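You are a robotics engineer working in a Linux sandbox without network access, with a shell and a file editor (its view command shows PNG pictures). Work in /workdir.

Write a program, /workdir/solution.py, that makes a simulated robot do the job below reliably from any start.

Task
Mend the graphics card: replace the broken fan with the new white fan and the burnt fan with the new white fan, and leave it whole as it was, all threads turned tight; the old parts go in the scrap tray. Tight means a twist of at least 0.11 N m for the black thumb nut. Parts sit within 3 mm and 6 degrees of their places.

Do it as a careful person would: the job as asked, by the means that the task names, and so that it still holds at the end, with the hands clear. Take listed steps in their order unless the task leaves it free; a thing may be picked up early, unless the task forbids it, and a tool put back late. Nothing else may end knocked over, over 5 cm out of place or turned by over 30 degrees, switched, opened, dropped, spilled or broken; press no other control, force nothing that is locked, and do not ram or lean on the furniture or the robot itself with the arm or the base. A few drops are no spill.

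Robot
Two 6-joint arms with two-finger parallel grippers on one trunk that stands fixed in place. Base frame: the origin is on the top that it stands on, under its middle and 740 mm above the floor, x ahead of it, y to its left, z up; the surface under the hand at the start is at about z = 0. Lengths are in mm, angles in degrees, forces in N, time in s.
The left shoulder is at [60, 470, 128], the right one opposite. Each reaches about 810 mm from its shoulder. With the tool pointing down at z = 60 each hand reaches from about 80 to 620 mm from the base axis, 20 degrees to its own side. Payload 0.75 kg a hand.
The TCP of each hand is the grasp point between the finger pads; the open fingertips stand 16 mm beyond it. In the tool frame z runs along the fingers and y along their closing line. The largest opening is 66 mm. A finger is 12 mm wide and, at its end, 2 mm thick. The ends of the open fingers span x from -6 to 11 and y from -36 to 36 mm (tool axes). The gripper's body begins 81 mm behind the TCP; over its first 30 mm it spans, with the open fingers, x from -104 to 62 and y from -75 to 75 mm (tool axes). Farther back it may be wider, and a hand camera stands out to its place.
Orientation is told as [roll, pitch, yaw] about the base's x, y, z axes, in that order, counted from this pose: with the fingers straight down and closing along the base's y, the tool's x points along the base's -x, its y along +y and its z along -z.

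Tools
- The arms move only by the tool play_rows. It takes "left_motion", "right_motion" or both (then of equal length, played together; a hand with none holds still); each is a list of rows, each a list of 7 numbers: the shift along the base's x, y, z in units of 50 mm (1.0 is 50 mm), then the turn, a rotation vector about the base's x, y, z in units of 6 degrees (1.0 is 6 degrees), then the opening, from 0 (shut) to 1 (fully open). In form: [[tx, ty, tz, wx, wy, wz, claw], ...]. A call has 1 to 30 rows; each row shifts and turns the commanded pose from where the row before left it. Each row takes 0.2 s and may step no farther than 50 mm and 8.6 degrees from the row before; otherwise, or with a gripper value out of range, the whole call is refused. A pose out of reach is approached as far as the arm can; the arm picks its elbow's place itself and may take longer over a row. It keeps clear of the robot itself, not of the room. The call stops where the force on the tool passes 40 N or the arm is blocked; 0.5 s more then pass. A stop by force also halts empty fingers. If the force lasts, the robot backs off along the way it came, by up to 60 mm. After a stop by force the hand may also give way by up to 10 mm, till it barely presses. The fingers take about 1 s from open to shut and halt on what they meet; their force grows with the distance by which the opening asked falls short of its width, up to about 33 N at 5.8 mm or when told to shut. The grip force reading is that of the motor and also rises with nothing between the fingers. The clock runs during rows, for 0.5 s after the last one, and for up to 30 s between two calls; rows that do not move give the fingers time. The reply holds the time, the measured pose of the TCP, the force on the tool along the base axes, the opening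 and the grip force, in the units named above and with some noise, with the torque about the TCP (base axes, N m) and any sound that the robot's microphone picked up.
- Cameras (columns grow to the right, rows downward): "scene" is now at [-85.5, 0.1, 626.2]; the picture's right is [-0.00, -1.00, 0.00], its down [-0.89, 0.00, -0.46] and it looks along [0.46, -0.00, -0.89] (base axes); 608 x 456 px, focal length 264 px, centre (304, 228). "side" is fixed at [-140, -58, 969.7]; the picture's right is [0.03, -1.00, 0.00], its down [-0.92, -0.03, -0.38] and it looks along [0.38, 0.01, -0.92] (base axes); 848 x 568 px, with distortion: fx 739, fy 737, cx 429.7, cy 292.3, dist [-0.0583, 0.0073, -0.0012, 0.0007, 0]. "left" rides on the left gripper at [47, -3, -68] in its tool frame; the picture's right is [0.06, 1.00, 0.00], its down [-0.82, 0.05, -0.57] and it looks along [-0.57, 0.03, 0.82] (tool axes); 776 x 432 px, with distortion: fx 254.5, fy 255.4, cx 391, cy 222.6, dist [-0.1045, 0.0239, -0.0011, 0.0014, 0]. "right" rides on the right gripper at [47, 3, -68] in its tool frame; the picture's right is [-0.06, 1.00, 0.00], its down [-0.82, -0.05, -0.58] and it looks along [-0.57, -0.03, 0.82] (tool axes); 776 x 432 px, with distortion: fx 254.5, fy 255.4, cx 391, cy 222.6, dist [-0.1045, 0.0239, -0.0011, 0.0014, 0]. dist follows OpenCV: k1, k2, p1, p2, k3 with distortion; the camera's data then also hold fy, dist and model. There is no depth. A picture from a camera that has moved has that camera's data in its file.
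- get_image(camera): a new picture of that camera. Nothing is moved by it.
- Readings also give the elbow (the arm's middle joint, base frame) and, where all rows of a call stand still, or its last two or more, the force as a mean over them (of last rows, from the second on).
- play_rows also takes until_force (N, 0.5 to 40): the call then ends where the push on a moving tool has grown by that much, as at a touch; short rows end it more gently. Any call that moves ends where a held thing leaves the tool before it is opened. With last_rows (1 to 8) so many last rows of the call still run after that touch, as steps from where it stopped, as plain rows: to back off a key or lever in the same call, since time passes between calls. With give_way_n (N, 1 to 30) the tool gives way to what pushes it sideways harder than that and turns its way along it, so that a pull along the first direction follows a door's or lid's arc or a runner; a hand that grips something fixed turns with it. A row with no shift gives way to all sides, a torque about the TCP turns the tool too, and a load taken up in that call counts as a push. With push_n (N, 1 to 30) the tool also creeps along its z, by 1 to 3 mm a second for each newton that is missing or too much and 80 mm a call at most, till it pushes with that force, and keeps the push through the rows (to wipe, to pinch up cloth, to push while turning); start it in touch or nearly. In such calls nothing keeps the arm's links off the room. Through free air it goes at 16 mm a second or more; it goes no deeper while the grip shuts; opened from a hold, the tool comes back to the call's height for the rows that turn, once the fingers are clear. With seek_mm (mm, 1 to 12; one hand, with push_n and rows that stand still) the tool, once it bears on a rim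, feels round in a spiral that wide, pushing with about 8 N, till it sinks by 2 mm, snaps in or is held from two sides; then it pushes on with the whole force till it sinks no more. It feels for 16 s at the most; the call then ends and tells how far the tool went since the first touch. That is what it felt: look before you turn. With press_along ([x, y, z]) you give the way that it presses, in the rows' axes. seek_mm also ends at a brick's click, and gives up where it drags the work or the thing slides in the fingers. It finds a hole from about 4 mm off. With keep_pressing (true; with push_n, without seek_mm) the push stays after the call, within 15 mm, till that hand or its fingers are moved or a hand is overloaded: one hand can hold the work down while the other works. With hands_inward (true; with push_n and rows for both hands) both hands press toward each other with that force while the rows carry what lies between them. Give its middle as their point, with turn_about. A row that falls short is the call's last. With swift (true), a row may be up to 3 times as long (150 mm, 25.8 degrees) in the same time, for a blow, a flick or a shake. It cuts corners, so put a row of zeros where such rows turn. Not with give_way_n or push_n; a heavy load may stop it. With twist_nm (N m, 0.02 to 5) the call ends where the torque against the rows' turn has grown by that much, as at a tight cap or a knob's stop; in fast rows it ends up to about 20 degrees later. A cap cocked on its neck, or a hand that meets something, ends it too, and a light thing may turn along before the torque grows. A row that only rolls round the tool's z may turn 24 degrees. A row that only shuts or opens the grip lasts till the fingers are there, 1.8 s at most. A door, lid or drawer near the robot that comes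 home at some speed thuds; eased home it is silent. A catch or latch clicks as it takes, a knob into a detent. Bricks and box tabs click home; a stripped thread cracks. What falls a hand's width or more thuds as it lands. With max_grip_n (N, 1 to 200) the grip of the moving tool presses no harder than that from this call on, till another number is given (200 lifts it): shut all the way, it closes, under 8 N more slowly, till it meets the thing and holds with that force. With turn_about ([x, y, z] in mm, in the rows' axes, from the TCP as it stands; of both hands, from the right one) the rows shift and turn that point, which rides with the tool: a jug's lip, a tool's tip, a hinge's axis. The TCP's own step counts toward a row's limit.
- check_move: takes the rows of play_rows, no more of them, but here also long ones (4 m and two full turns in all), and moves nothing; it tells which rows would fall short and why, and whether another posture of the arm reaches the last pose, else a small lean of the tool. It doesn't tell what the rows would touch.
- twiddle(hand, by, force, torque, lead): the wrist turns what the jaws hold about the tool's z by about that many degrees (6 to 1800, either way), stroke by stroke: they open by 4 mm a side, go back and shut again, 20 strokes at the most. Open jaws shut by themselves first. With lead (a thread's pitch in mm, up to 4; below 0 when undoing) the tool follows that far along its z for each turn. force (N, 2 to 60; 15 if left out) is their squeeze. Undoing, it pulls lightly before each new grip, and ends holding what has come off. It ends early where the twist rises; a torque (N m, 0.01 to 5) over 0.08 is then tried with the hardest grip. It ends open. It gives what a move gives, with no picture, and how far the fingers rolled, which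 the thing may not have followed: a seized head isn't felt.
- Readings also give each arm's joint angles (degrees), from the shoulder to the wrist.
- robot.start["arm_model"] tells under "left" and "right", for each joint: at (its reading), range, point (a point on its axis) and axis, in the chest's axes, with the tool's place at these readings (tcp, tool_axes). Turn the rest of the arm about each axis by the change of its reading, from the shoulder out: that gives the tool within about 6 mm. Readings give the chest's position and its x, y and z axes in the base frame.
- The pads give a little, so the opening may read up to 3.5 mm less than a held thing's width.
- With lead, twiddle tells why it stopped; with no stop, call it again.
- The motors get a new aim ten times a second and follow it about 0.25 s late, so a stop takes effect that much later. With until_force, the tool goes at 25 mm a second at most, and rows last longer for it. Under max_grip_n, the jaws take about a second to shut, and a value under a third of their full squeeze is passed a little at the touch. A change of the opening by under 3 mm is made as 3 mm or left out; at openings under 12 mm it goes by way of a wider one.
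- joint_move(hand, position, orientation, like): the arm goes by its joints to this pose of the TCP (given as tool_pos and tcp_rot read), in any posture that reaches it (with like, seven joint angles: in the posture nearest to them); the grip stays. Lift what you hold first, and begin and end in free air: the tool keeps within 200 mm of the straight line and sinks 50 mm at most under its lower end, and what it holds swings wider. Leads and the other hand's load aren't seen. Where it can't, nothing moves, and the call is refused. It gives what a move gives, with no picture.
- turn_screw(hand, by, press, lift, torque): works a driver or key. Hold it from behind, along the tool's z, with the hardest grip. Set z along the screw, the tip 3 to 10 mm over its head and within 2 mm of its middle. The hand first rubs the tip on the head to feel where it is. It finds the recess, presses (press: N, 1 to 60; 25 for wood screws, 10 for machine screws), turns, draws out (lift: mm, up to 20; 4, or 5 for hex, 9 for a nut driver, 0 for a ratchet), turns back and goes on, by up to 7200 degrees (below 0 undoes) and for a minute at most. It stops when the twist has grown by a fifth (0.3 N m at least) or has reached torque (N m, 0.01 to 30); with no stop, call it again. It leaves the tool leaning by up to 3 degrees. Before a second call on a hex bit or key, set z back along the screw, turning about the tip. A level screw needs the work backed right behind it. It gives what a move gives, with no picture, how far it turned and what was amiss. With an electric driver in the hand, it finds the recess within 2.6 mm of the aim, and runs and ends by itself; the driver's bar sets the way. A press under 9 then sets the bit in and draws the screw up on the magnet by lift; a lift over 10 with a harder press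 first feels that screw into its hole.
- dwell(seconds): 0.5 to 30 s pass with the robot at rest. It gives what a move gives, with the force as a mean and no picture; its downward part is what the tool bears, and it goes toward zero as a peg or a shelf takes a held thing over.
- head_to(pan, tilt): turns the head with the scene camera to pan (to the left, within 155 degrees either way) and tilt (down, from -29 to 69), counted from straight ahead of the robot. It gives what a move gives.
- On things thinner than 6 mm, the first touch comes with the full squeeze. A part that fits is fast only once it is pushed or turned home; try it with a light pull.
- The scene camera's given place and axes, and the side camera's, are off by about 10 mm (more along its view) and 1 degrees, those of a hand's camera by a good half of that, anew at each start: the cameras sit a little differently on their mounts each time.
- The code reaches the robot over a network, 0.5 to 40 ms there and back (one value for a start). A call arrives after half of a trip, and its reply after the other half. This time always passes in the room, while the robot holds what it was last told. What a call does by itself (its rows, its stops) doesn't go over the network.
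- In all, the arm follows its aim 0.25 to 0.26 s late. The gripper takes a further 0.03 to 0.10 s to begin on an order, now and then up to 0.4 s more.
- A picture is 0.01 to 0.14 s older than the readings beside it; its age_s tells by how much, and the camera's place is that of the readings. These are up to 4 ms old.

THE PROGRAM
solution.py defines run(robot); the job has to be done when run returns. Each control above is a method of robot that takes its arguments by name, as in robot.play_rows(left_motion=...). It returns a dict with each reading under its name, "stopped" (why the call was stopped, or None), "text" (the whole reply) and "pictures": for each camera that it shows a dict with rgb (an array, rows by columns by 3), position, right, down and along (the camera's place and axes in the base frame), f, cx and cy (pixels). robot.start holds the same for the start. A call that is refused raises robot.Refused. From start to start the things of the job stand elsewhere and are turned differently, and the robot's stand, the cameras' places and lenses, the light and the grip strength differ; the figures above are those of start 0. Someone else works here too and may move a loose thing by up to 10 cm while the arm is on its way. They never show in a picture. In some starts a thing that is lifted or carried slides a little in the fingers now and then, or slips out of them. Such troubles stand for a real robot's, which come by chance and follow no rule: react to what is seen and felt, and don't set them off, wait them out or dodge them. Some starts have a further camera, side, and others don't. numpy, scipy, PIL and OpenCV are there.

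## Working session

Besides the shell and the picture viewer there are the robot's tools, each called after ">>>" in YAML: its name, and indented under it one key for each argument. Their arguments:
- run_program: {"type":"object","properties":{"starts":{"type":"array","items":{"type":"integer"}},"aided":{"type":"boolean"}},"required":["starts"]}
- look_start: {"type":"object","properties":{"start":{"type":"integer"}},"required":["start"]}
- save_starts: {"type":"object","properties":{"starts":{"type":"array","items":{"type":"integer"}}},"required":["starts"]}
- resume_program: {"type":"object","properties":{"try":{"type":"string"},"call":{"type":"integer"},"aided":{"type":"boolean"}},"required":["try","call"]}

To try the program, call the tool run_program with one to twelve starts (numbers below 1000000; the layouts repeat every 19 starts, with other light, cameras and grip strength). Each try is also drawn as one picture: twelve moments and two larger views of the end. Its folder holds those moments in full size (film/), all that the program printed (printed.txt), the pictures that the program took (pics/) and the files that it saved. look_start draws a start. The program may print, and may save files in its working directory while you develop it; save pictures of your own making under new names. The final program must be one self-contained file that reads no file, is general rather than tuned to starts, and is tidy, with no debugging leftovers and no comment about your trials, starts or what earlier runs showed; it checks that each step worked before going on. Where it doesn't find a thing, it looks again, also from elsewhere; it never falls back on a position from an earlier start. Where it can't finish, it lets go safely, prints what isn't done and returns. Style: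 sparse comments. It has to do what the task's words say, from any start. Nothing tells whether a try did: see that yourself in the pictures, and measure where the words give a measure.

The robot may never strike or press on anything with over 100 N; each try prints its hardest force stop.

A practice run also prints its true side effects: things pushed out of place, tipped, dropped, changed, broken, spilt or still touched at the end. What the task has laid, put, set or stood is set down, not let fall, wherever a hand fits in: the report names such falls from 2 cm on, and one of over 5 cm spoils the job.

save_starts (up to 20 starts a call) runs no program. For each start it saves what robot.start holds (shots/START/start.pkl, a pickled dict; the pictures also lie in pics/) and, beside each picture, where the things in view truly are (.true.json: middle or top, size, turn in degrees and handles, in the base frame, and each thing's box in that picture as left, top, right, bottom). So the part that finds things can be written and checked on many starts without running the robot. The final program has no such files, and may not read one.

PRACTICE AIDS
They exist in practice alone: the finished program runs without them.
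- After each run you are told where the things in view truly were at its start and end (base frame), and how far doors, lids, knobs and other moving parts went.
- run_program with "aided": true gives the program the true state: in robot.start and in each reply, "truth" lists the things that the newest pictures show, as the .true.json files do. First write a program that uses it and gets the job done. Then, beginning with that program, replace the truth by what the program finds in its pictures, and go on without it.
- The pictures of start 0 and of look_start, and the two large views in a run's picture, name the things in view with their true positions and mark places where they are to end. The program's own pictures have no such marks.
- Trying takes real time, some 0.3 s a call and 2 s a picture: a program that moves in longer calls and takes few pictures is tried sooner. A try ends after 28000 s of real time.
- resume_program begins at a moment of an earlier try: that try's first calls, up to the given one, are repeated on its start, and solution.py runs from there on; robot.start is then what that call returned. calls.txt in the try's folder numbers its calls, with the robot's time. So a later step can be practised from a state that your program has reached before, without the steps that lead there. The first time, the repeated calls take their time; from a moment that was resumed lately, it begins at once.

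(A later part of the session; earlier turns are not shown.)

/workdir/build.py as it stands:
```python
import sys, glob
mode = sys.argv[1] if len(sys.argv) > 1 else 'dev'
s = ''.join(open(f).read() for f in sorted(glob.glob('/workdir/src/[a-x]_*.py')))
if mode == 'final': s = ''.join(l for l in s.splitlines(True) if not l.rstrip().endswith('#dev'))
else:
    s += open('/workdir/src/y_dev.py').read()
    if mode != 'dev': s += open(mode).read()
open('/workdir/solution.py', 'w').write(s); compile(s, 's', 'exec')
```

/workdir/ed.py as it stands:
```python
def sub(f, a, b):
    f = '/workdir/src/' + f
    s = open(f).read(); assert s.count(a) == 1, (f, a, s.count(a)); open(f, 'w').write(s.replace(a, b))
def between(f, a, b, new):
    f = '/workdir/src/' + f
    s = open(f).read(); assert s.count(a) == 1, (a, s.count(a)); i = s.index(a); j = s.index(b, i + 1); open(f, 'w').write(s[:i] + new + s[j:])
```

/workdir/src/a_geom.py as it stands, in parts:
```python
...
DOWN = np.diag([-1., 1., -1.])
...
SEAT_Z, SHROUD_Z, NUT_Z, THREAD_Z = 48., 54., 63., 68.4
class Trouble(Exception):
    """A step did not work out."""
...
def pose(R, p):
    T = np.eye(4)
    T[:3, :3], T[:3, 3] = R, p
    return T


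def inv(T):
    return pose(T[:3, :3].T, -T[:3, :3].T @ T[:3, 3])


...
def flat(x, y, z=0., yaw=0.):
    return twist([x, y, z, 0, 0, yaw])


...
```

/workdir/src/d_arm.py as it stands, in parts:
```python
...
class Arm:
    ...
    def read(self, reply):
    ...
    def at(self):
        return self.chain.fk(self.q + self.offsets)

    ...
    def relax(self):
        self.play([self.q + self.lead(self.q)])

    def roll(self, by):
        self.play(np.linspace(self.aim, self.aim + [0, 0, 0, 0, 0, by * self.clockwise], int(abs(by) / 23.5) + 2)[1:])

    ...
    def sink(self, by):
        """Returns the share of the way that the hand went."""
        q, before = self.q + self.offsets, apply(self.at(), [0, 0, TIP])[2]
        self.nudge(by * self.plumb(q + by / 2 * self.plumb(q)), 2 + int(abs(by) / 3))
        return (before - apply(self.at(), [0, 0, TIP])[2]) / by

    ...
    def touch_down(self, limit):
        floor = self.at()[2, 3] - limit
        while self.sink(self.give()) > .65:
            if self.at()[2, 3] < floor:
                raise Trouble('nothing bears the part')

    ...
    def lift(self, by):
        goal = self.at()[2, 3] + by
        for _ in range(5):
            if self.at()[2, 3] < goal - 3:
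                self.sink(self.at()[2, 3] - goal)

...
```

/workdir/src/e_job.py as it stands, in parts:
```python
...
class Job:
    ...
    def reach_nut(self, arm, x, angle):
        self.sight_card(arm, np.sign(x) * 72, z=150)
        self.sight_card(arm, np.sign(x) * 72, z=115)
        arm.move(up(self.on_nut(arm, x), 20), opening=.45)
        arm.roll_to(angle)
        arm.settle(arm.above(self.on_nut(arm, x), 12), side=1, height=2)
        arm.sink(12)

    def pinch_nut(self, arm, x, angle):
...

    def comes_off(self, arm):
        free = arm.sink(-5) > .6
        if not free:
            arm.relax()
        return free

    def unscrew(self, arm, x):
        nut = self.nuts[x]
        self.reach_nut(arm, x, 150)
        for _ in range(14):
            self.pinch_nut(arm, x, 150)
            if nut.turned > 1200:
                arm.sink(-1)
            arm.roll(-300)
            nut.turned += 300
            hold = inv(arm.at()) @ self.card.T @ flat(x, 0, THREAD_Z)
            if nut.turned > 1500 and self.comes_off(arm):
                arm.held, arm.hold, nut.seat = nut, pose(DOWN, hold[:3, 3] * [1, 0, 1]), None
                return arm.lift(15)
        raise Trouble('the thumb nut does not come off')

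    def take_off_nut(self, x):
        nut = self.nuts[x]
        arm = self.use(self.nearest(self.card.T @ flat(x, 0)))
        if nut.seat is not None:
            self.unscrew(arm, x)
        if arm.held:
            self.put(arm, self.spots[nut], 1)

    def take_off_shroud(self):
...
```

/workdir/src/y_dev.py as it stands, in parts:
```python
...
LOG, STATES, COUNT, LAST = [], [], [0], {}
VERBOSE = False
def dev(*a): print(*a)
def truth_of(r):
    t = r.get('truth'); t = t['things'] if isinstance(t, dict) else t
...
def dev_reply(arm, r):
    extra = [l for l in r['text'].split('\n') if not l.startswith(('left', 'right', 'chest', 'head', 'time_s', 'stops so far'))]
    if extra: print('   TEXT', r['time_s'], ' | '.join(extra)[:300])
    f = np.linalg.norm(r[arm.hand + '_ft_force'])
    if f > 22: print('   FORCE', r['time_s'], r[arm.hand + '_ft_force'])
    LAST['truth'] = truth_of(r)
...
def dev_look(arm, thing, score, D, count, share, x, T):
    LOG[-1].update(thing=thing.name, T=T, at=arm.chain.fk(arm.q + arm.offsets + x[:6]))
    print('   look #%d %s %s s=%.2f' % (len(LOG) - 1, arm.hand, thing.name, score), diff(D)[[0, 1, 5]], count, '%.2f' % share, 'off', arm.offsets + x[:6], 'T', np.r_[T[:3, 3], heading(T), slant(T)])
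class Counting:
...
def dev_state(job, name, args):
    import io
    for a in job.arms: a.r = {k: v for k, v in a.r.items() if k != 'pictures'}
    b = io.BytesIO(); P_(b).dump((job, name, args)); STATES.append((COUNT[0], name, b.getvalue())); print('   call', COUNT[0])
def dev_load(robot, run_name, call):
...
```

>>> resume_program:
  try: "028_start7"
  call: 114
  aided: true

```text
start 7: the program ran to its end; ended at 272 s after 83 calls; force stops 0; side effects: none; picture: runs/029_start7/film.png
truly, at the start (base frame, mm): clamped graphics card middle [180.0, 147.0, 36.0], turned -113.0 degrees; white fan middle [239.0, 466.0, 10.0], turned -88.0 degrees; white fan middle [180.0, 147.0, 54.0], turned -113.0 degrees; white fan middle [242.0, 382.0, 10.0], turned -88.0 degrees; red shroud middle [180.0, 147.0, 59.0], turned -113.0 degrees; black thumb nut middle [219.0, 238.0, 72.0], turned -113.0 degrees; black thumb nut middle [142.0, 56.0, 72.0], turned -113.0 degrees; broken fan middle [203.0, 200.0, 54.0], turned -113.0 degrees; burnt fan middle [158.0, 93.0, 54.0], turned -113.0 degrees; vga scrap top [182.0, -180.0, 4.0], turned -83.0 degrees; yellow cloth middle [293.0, -487.0, 18.0], its own corners [[178.0, -502.0, 2.0], [280.0, -482.0, 1.0], [345.0, -409.0, 6.0], [255.0, -539.0, 2.0]], 22% lying open; spares tray middle [240.0, 424.0, 6.0], turned -88.0 degrees; graphics card leaflet middle [450.0, 253.0, 133.0], turned -78.0 degrees; scrap tray middle [182.0, -180.0, 14.0], turned -83.0 degrees
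truly, at the end (base frame, mm): clamped graphics card middle [179.0, 148.0, 36.0], turned -112.0 degrees; white fan middle [239.0, 466.0, 10.0], turned -88.0 degrees; white fan middle [179.0, 148.0, 54.0], turned -112.0 degrees; white fan middle [242.0, 382.0, 10.0], turned -88.0 degrees; red shroud middle [179.0, 148.0, 59.0], turned -112.0 degrees; black thumb nut middle [-14.0, 257.0, 9.0], turned -84.0 degrees; black thumb nut middle [-25.0, 203.0, 9.0], turned -64.0 degrees; broken fan middle [201.0, 201.0, 54.0], turned -112.0 degrees; burnt fan middle [157.0, 94.0, 54.0], turned -112.0 degrees; vga scrap top [182.0, -180.0, 4.0], turned -83.0 degrees; yellow cloth middle [293.0, -487.0, 18.0], its own corners [[178.0, -502.0, 2.0], [280.0, -482.0, 1.0], [345.0, -409.0, 6.0], [255.0, -539.0, 2.0]], 22% lying open; spares tray middle [240.0, 424.0, 6.0], turned -88.0 degrees; scrap tray middle [182.0, -180.0, 14.0], turned -83.0 degrees
.15 -0.38] aim-q [ 0.11 -0.42 -0.51  0.06 -0.19  0.14] F [-1.0, 1.8, -0.2] w 29.6 tq 0.06 roll -149 (array([141.,  56.,  77.]), 0, 175.0)
   settle 1 [-0.15 -0.38 -0.62 -0.81 -0.6  -0.08]
      z 74.87 xy [ 0.21 -0.5 ] aim-q [ 0.21 -0.42 -0.52 -0.05 -0.14  0.48] F [-0.4, 2.4, 2.5] w 16.8 tq -0.02 roll -150 (array([141.,  56.,  77.]), 0, 174.0)
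      z 74.88 xy [ 0.24 -0.48] aim-q [ 0.17 -1.6  -0.47  0.15 -0.28  0.18] F [1.0, -1.3, -8.1] w 16.8 tq -0.07 roll -150 (array([141.,  56.,  77.]), 0, 174.0)
      z 75.85 xy [-0.56 -0.44] aim-q [ 0.11 -1.35 -0.65  0.03 -0.11  1.  ] F [0.8, -5.0, -0.9] w 16.8 tq -0.07 roll 149 (array([141.,  56.,  78.]), 2, 114.0)
   PULL 2400 drag [[ 0.1  -0.09  0.41  0.08 -0.31  0.09]
 [ 0.34  0.52  0.43  0.06  0.06  0.35]] give 7.437268430951747
      z 81.05 xy [-0.55 -0.92] aim-q [ 0.13 -1.41 -0.52  0.   -0.13  0.18] F [1.3, -4.8, -2.4] w 16.8 tq 0.08 roll 150 (array([141.,  56.,  83.]), 3, 114.0)
   -> True
      z 96.89 xy [-0.84 -0.86] aim-q [ 0.04 -1.28 -0.6   0.15 -0.22  0.1 ] F [0.4, -4.9, -1.5] w 16.8 tq 0.03 roll 150 (array([141.,  56.,  99.]), 4, 114.0)
      z 56.69 xy [-162.7   149.53] aim-q [ 0.27  0.01 -0.1  -0.04 -0.28  0.21] F [-0.5, -1.3, 2.3] w 16.8 tq 0.03 roll 1 (array([-23., 204.,  59.]), 1, -63.0)
   inspect thumb nut [ 0.48  0.04 -0.48  0.02 -0.   -0.  ] 24 1.0
      z 17.37 xy [-164.73  148.88] aim-q [ 0.14  0.14 -0.02  0.1  -0.39  0.42] F [0.5, -1.6, 2.8] w 16.8 tq 0.00 roll 2 (array([-25., 203.,  20.]), 2, -63.0)
      z 12.06 xy [-164.48  149.1 ] aim-q [ 0.18  0.04 -0.24  0.09 -0.28  0.31] F [-0.2, -0.2, 1.8] w 16.8 tq -0.00 roll 1 (array([-25., 203.,  15.]), 1, -63.0)
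      z 7.94 xy [-164.34  149.81] aim-q [ 0.16  0.28 -0.28  0.08 -0.55  0.25] F [0.3, 0.4, 2.4] w 16.8 tq -0.02 roll 1 (array([-25., 204.,  10.]), 1, -63.0)
      z 6.35 xy [-164.63  148.91] aim-q [ 0.17  0.69 -0.19  0.08 -0.62  0.36] F [1.8, 5.3, 12.7] w 16.8 tq -0.06 roll 1 (array([-25., 203.,   9.]), 0, -63.0)
   put thumb nut [-0.81  1.16 -0.62  0.08 -0.06 -0.43]
      z 6.35 xy [-164.64  149.01] aim-q [ 0.1  -0.45 -0.39  0.06 -0.28  0.5 ] F [-0.8, -1.4, -0.5] w 16.8 tq 0.05 roll 1 (array([-25., 203.,   9.]), 0, -64.0)
      z 6.35 xy [-164.83  149.01] aim-q [ 0.07 -0.46 -0.37  0.06 -0.29  0.46] F [-1.2, -1.6, -0.4] w 26.7 tq 0.03 roll 1 (array([-25., 203.,   9.]), 0, -64.0)
      z 27.00 xy [-164.45  149.35] aim-q [ 0.12 -0.81 -0.48  0.06 -0.33  0.53] F [-0.6, -3.1, -2.8] w 26.7 tq -0.03 roll 1 (array([-25., 203.,   9.]), 0, -64.0)
```

```bash
cd /workdir/runs/029_start7; cat printed.txt | cut -c1-200 | sed -n 1,75p
```

```text
      z 134.45 xy [ 6.19 11.31] aim-q [-0.1  -0.31 -0.49 -0.15 -0.66  0.06] F [-1.1, 7.0, -2.0] w 65.8 tq 0.06 roll -32 (array([141.,  56.,  72.]), 0, -112.0)
   look #0 left graphics card s=0.74 [-2. -4.  2.] 63 1.00 off [ 0.07 -0.23  0.25  0.47  2.17 -1.46] T [ 168.48  148.54   -0.   -112.11    0.  ]
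      z 100.71 xy [ 3.6  11.26] aim-q [ 0.25 -0.36  0.5  -0.05 -0.6   0.65] F [0.5, -1.0, 2.4] w 65.8 tq -0.06 roll -32 (array([141.,  56.,  72.]), 0, -112.0)
   look #1 left graphics card s=0.74 [-2.  0.  0.] 59 1.00 off [ 0.06 -0.27  0.25  0.41  2.11 -1.46] T [ 169.12  148.2    -0.   -112.1     0.  ]
      z 95.68 xy [0.69 1.71] aim-q [ 0.5  -0.   -0.88  0.1  -0.39  0.74] F [-0.7, 5.8, -1.7] w 29.6 tq -0.07 roll -31 (array([141.,  56.,  72.]), 0, -112.0)
      z 93.50 xy [ 0.02 -0.35] aim-q [ 0.34 -0.51 -0.57  0.14 -0.22 -0.36] F [-0.5, 6.7, -0.9] w 29.6 tq 0.09 roll -150 (array([141.,  56.,  72.]), 0, -112.0)
      z 86.11 xy [-0.33 -0.74] aim-q [ 0.23 -0.54  0.07 -0.04 -0.08  0.14] F [0.3, -0.1, 1.6] w 29.6 tq 0.09 roll -149 (array([141.,  56.,  72.]), 0, -112.0)
   settle 1 [-0.33 -0.74 -1.4   0.63  0.03  0.2 ]
      z 73.37 xy [-0.27 -1.29] aim-q [ 0.24 -0.2  -0.18 -0.06 -0.05  0.13] F [1.2, 1.8, 1.1] w 29.6 tq 0.05 roll -149 (array([141.,  56.,  72.]), 0, -112.0)
      z 71.99 xy [-0.5  -1.65] aim-q [ 0.11 -0.41 -0.14  0.12  0.02 -0.51] F [0.4, -1.8, 1.4] w 29.6 tq 0.10 roll -149 (array([141.,  56.,  72.]), 0, -112.0)
      z 72.18 xy [-0.02 -1.23] aim-q [ 0.06 -1.49 -0.18  0.03  0.11 -0.48] F [1.6, -8.1, -0.2] w 29.6 tq 0.07 roll -149 (array([141.,  56.,  72.]), 0, -112.0)
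      z 73.30 xy [0.59 0.02] aim-q [ 0.12 -1.56 -0.2   0.05 -0.12 -0.01] F [0.6, -7.1, -0.4] w 29.6 tq 0.10 roll -149 (array([141.,  56.,  72.]), 0, -112.0)
      z 73.88 xy [ 0.29 -0.41] aim-q [ 0.08 -1.61 -0.17  0.15 -0.06 -0.25] F [1.3, -6.2, -1.8] w 29.6 tq 0.05 roll -149 (array([141.,  56.,  72.]), 0, -112.0)
      z 74.36 xy [-0.01 -0.55] aim-q [ 0.06 -1.56 -0.24  0.07  0.11 -0.18] F [0.5, -7.4, -1.1] w 29.6 tq 0.10 roll -149 (array([141.,  56.,  72.]), 0, -112.0)
   settle 4 [-0.01 -0.55 -1.14  0.48 -0.43  0.11]
      z 74.39 xy [-0.03  0.11] aim-q [ 0.08 -1.59 -0.19  0.05 -0.13 -0.15] F [0.2, -1.2, -0.3] w 15.9 tq 0.20 roll -149 (array([141.,  56.,  72.]), 0, -113.0)
      z 75.18 xy [-0.04  0.19] aim-q [ 0.12 -1.47 -0.21 -0.03 -0.16  1.11] F [1.2, -6.3, 0.1] w 15.7 tq -0.06 roll 149 (array([141.,  56.,  73.]), 0, -179.0)
      z 75.17 xy [-0.06  0.16] aim-q [ 0.12 -0.92 -0.3   0.    0.03 -0.03] F [0.9, -5.8, 2.9] w 15.7 tq 0.08 roll 149 (array([141.,  56.,  73.]), 0, -180.0)
      z 75.08 xy [0.05 0.38] aim-q [ 0.12 -0.94 -0.29  0.05 -0.05  0.25] F [1.1, -3.9, 0.2] w 29.6 tq 0.00 roll 149 (array([141.,  56.,  73.]), 0, -180.0)
      z 75.00 xy [0.14 1.22] aim-q [ 0.14 -0.91 -0.35  0.08 -0.18 -0.34] F [0.8, -3.8, 0.4] w 29.6 tq 0.06 roll -150 (array([141.,  56.,  73.]), 0, -180.0)
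      z 75.10 xy [0.14 1.23] aim-q [ 0.14 -0.91 -0.34  0.16 -0.42 -0.21] F [0.3, -1.2, -0.7] w 29.6 tq 0.07 roll -150 (array([141.,  56.,  73.]), 0, -180.0)
      z 75.09 xy [0.26 1.01] aim-q [ 0.13 -0.89 -0.37  0.23 -0.4  -0.28] F [1.7, -3.1, 0.1] w 29.6 tq 0.06 roll -150 (array([141.,  56.,  73.]), 0, -180.0)
      z 75.41 xy [-0.51  1.33] aim-q [ 0.13 -0.87 -0.34  0.03 -0.66 -0.02] F [-1.5, 0.6, -0.7] w 29.6 tq 0.06 roll -150 (array([141.,  56.,  73.]), 0, -180.0)
      z 75.33 xy [ 0.2 -0.8] aim-q [ 0.06 -0.9  -0.32  0.26 -0.15 -0.35] F [1.0, -3.6, -0.6] w 29.6 tq 0.10 roll -149 (array([141.,  56.,  73.]), 0, -180.0)
      z 75.33 xy [ 0.4 -1. ] aim-q [ 0.08 -0.94 -0.26  0.16 -0.1  -0.27] F [-0.1, -2.9, 0.0] w 29.6 tq 0.10 roll -149 (array([141.,  56.,  73.]), 0, -180.0)
      z 75.03 xy [-0.28 -0.82] aim-q [ 0.12 -0.89 -0.38 -0.04  0.14  0.1 ] F [0.0, -5.6, 0.8] w 29.6 tq 0.01 roll -150 (array([141.,  56.,  73.]), 0, -180.0)
      z 74.77 xy [0.06 0.67] aim-q [ 0.11 -0.88 -0.46  0.16 -0.2  -0.16] F [0.2, -1.2, -0.5] w 29.6 tq 0.13 roll -150 (array([141.,  56.,  73.]), 0, -180.0)
      z 74.87 xy [0.26 0.67] aim-q [ 0.14 -0.88 -0.42  0.16 -0.35 -0.12] F [0.4, -0.3, 0.5] w 29.6 tq 0.13 roll -150 (array([141.,  56.,  73.]), 0, -180.0)
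      z 75.07 xy [-0.81  0.35] aim-q [ 0.11 -0.87 -0.38 -0.02 -0.4   0.3 ] F [-0.8, 1.5, -2.2] w 29.6 tq 0.06 roll -150 (array([141.,  56.,  73.]), 0, -180.0)
      z 75.27 xy [0.06 0.37] aim-q [ 0.1  -0.9  -0.31  0.13 -0.46 -0.14] F [-0.9, 0.0, -0.1] w 29.6 tq 0.11 roll -150 (array([141.,  56.,  73.]), 0, -180.0)
   settle 10 [ 0.06  0.37 -0.23  0.55 -0.36  0.1 ]
      z 75.37 xy [-0.46  0.15] aim-q [ 0.08 -0.88 -0.32  0.03 -0.41  0.28] F [-0.7, 0.8, 0.2] w 16.8 tq 0.10 roll -150 (array([141.,  56.,  73.]), 0, -180.0)
      z 75.67 xy [-0.11  0.44] aim-q [ 0.2  -0.81 -0.35 -0.12 -0.44  1.13] F [0.8, -1.1, 3.3] w 16.8 tq -0.10 roll 149 (array([141.,  56.,  74.]), 0, 120.0)
      z 75.67 xy [-0.21  0.44] aim-q [ 0.09 -0.96 -0.23  0.1  -0.31 -0.06] F [1.6, -3.7, 1.5] w 16.8 tq 0.08 roll 149 (array([141.,  56.,  74.]), 0, 120.0)
      z 75.56 xy [-0.46  0.32] aim-q [ 0.13 -0.96 -0.26 -0.07 -0.25  0.54] F [0.3, -4.1, -0.3] w 29.6 tq 0.10 roll 149 (array([141.,  56.,  74.]), 0, 120.0)
      z 75.25 xy [0.07 0.41] aim-q [ 0.14 -0.94 -0.34  0.07 -0.12 -0.44] F [0.4, -3.0, 0.1] w 29.6 tq 0.10 roll -150 (array([141.,  56.,  74.]), 0, 120.0)
   settle 0 [ 0.07  0.41 -0.25  0.36 -0.13  0.  ]
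      z 75.24 xy [-0.11  0.09] aim-q [ 0.09 -0.94 -0.36  0.11 -0.02 -0.01] F [0.5, -4.2, -0.5] w 16.5 tq 0.08 roll -150 (array([141.,  56.,  74.]), 0, 120.0)
      z 75.80 xy [-0.01  0.12] aim-q [ 0.14 -0.72 -0.57  0.04  0.24  1.44] F [0.0, -2.7, -0.3] w 16.5 tq -0.12 roll 149 (array([141.,  56.,  74.]), 0, 57.0)
      z 75.80 xy [0.09 0.12] aim-q [ 0.12 -0.97 -0.23  0.09 -0.31  0.07] F [-0.2, -2.2, 0.6] w 16.5 tq 0.08 roll 148 (array([141.,  56.,  74.]), 0, 57.0)
      z 75.77 xy [ 0.32 -0.75] aim-q [ 0.1  -0.95 -0.27  0.16 -0.01  0.22] F [0.1, -3.1, 0.6] w 29.6 tq 0.12 roll 148 (array([141.,  56.,  74.]), 0, 57.0)
      z 75.09 xy [0.11 0.5 ] aim-q [ 0.1  -0.9  -0.48  0.17 -0.04 -0.57] F [0.9, -3.5, -0.5] w 29.6 tq 0.03 roll -149 (array([141.,  56.,  74.]), 0, 57.0)
   settle 0 [ 0.11  0.5  -0.41 -0.07 -0.24 -0.  ]
      z 75.01 xy [-0.57  0.62] aim-q [ 0.12 -0.94 -0.43 -0.06 -0.16  0.25] F [0.1, -2.6, -0.3] w 15.7 tq 0.06 roll -150 (array([141.,  56.,  74.]), 0, 58.0)
      z 75.69 xy [0.18 0.59] aim-q [ 0.16 -0.84 -0.44  0.06 -0.14  1.11] F [0.5, -3.0, 1.0] w 15.7 tq -0.09 roll 149 (array([141.,  56.,  75.]), 0, -1.0)
      z 75.68 xy [0.21 0.59] aim-q [ 0.07 -0.93 -0.28  0.18 -0.24  0.18] F [0.1, -2.3, 1.0] w 15.7 tq 0.09 roll 149 (array([141.,  56.,  75.]), 0, -1.0)
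      z 75.87 xy [-0.15  0.04] aim-q [ 0.1  -0.93 -0.25 -0.03 -0.15  0.3 ] F [0.0, -3.6, -0.5] w 29.6 tq 0.03 roll 149 (array([141.,  56.,  75.]), 0, -1.0)
      z 74.58 xy [0.17 1.18] aim-q [ 0.11 -0.91 -0.55  0.11  0.   -0.35] F [0.0, -1.4, -0.7] w 29.6 tq 0.08 roll -150 (array([141.,  56.,  75.]), 0, -1.0)
      z 74.66 xy [-0.68  0.11] aim-q [ 0.09 -0.91 -0.43 -0.04 -0.39  0.29] F [-1.5, 0.5, -0.5] w 29.6 tq 0.07 roll -150 (array([141.,  56.,  75.]), 0, -1.0)
      z 74.94 xy [0.52 0.01] aim-q [ 0.09 -0.9  -0.39  0.2  -0.37 -0.21] F [-0.3, 0.1, -1.5] w 29.6 tq 0.08 roll -149 (array([141.,  56.,  75.]), 0, -1.0)
   settle 2 [ 0.51  0.01 -0.56 -0.43 -0.28  0.2 ]
      z 74.95 xy [-0.04  0.1 ] aim-q [ 0.1  -0.88 -0.41  0.02 -0.4   0.37] F [-1.0, 1.4, 0.6] w 16.8 tq 0.06 roll -150 (array([141.,  56.,  75.]), 0, -2.0)
      z 75.34 xy [0.11 0.11] aim-q [ 0.07 -0.84 -0.39  0.13 -0.43  1.25] F [-0.2, -0.5, 1.6] w 16.8 tq -0.04 roll 149 (array([141.,  56.,  76.]), 0, -62.0)
      z 75.34 xy [0.12 0.11] aim-q [ 0.09 -0.97 -0.23  0.11 -0.35 -0.34] F [0.1, -3.7, 0.2] w 16.8 tq 0.09 roll 149 (array([141.,  56.,  76.]), 0, -61.0)
      z 75.43 xy [-0.   -0.22] aim-q [ 0.11 -0.96 -0.23  0.03 -0.27  0.21] F [0.6, -2.7, -0.4] w 29.6 tq 0.04 roll 149 (array([141.,  56.,  76.]), 0, -61.0)
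      z 75.22 xy [ 0.18 -0.45] aim-q [ 0.14 -0.95 -0.29  0.01 -0.11 -0.23] F [-0.6, -1.7, 0.3] w 29.6 tq 0.06 roll -150 (array([141.,  56.,  76.]), 0, -61.0)
   settle 0 [ 0.18 -0.45 -0.28 -0.64 -0.18  0.  ]
      z 75.30 xy [ 0.54 -0.67] aim-q [ 0.1  -0.91 -0.33  0.2   0.02  0.16] F [0.8, -3.9, 1.5] w 16.5 tq 0.04 roll -150 (array([141.,  56.,  76.]), 0, -62.0)
      z 75.30 xy [ 0.45 -0.67] aim-q [ 0.09 -1.61 -0.34  0.13 -0.25  0.14] F [0.5, -6.0, -2.8] w 16.5 tq 0.01 roll -150 (array([141.,  56.,  76.]), 0, -62.0)
      z 75.73 xy [-0.95 -1.92] aim-q [-0.04 -1.38 -0.6  -0.06  0.36  1.21] F [0.8, -9.6, -5.7] w 15.7 tq -0.07 roll 149 (array([141.,  56.,  76.]), 0, -133.0)
   PULL 1800 drag [[ 0.1  -0.15  0.47  0.1  -0.34 -0.03]
 [ 0.34  0.51  0.42  0.06  0.06  0.35]] give 7.457979410079459
      z 75.83 xy [-0.94 -1.92] aim-q [-0.05 -2.16 -0.45  0.09 -0.14 -0.17] F [0.9, -7.9, -10.1] w 15.7 tq 0.09 roll 149 (array([141.,  56.,  76.]), 0, -133.0)
      z 75.73 xy [-0.85 -1.92] aim-q [ 0.12 -0.98 -0.25  0.09 -0.32  0.09] F [0.3, -0.6, 0.0] w 15.7 tq 0.10 roll 149 (array([141.,  56.,  76.]), 0, -133.0)
   -> False
      z 75.73 xy [-0.85 -1.92] aim-q [ 0.1  -0.97 -0.24  0.1  -0.34 -0.03] F [-0.4, -0.3, -0.7] w 15.7 tq 0.11 roll 149 (array([141.,  56.,  76.]), 0, -133.0)
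      z 75.73 xy [-0.96 -2.02] aim-q [ 0.1  -0.98 -0.22  0.07 -0.34  0.49] F [0.8, -0.6, -1.1] w 29.6 tq -0.01 roll 148 (array([141.,  56.,  76.]), 0, -133.0)
      z 75.31 xy [-0.75 -1.75] aim-q [ 0.11 -0.9  -0.43  0.12 -0.11 -0.38] F [1.1, -4.3, 0.1] w 29.6 tq 0.06 roll -150 (array([141.,  56.,  76.]), 0, -133.0)
      z 76.41 xy [-0.06  1.46] aim-q [ 0.15 -0.2  -0.87  0.06 -0.46  0.29] F [-1.7, 5.9, -0.9] w 29.6 tq 0.06 roll -150 (array([141.,  56.,  76.]), 0, -133.0)
      z 76.45 xy [-0.15 -0.47] aim-q [ 0.12 -0.64 -0.5   0.09 -0.27  0.1 ] F [0.0, -0.7, -0.4] w 29.6 tq 0.05 roll -150 (array([141.,  56.,  76.]), 0, -133.0)
   settle 2 [-0.15 -0.47  0.95 -0.37 -0.35 -0.07]
      z 76.32 xy [ 0.39 -1.01] aim-q [ 0.13 -0.64 -0.52  0.19 -0.08  0.17] F [1.3, -4.4, 2.0] w 16.5 tq 0.05 roll -150 (array([141.,  56.,  76.]), 0, -132.0)
      z 76.42 xy [ 0.39 -1.01] aim-q [ 0.13 -1.55 -0.5   0.12 -0.27  0.17] F [2.1, -5.3, -5.5] w 16.5 tq 0.05 roll -150 (array([141.,  56.,  76.]), 0, -132.0)
      z 77.07 xy [-0.98 -1.41] aim-q [-0.02 -1.27 -0.81  0.04  0.16  0.98] F [0.2, -1.6, -5.8] w 15.7 tq -0.03 roll 149 (array([141.,  56.,  77.]), 0, 174.0)
   PULL 2100 drag [[ 0.1  -0.07  0.41  0.09 -0.35  0.07]
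```

```bash
cd /workdir && cat > t3.py <<'EOF'
exec(open('ed.py').read())
between('e_job.py', '    def comes_off(self, arm):', '    def take_off_nut', '''    def comes_off(self, arm):
        """Light pulls, for as long as the nut gives."""
        low = arm.at()[2, 3]
        while arm.sink(-5.5) > .12:
            if arm.at()[2, 3] > low + 4.5:
                return True
        dev('   held fast', arm.at()[2, 3] - low)  #dev
        if arm.at()[2, 3] > low + 1:
            arm.touch_down(8)
        arm.relax()
        return False

    def unscrew(self, arm, x):
        nut = self.nuts[x]
        self.reach_nut(arm, x, 150)
        for _ in range(14):
            self.pinch_nut(arm, x, 150)
            hold = inv(arm.at()) @ self.card.T @ flat(x, 0, THREAD_Z - .4)
            if nut.turned > 1200:
                arm.sink(-1)
            arm.roll(-300)
            nut.turned += 300
            if nut.turned > 1500 and self.comes_off(arm):
                arm.held, arm.hold, nut.seat = nut, pose(DOWN, hold[:3, 3] * [1, 0, 1]), None
                dev('   off after', nut.turned)  #dev
                return arm.lift(15)
        raise Trouble('the thumb nut does not come off')

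''')
sub('y_dev.py', "def dev(*a): print(*a)\n", """import builtins
OUT = open('dev.txt', 'w')
def dev(*a): builtins.print(*a, file=OUT, flush=True)
def print(*a): builtins.print(*a); dev('PRINT', *a)
""")
s = open('src/y_dev.py').read()
s = s.replace("if extra: print('   TEXT'", "if extra: dev('   TEXT'").replace("if f > 22: print(", "if f > 22: dev(").replace("    print('   look #", "    dev('   look #").replace("; print('   call', COUNT[0])", "; dev('   call', COUNT[0])")
open('src/y_dev.py', 'w').write(s)
EOF
python3 t3.py && python3 build.py
```

```text
(no output)
```

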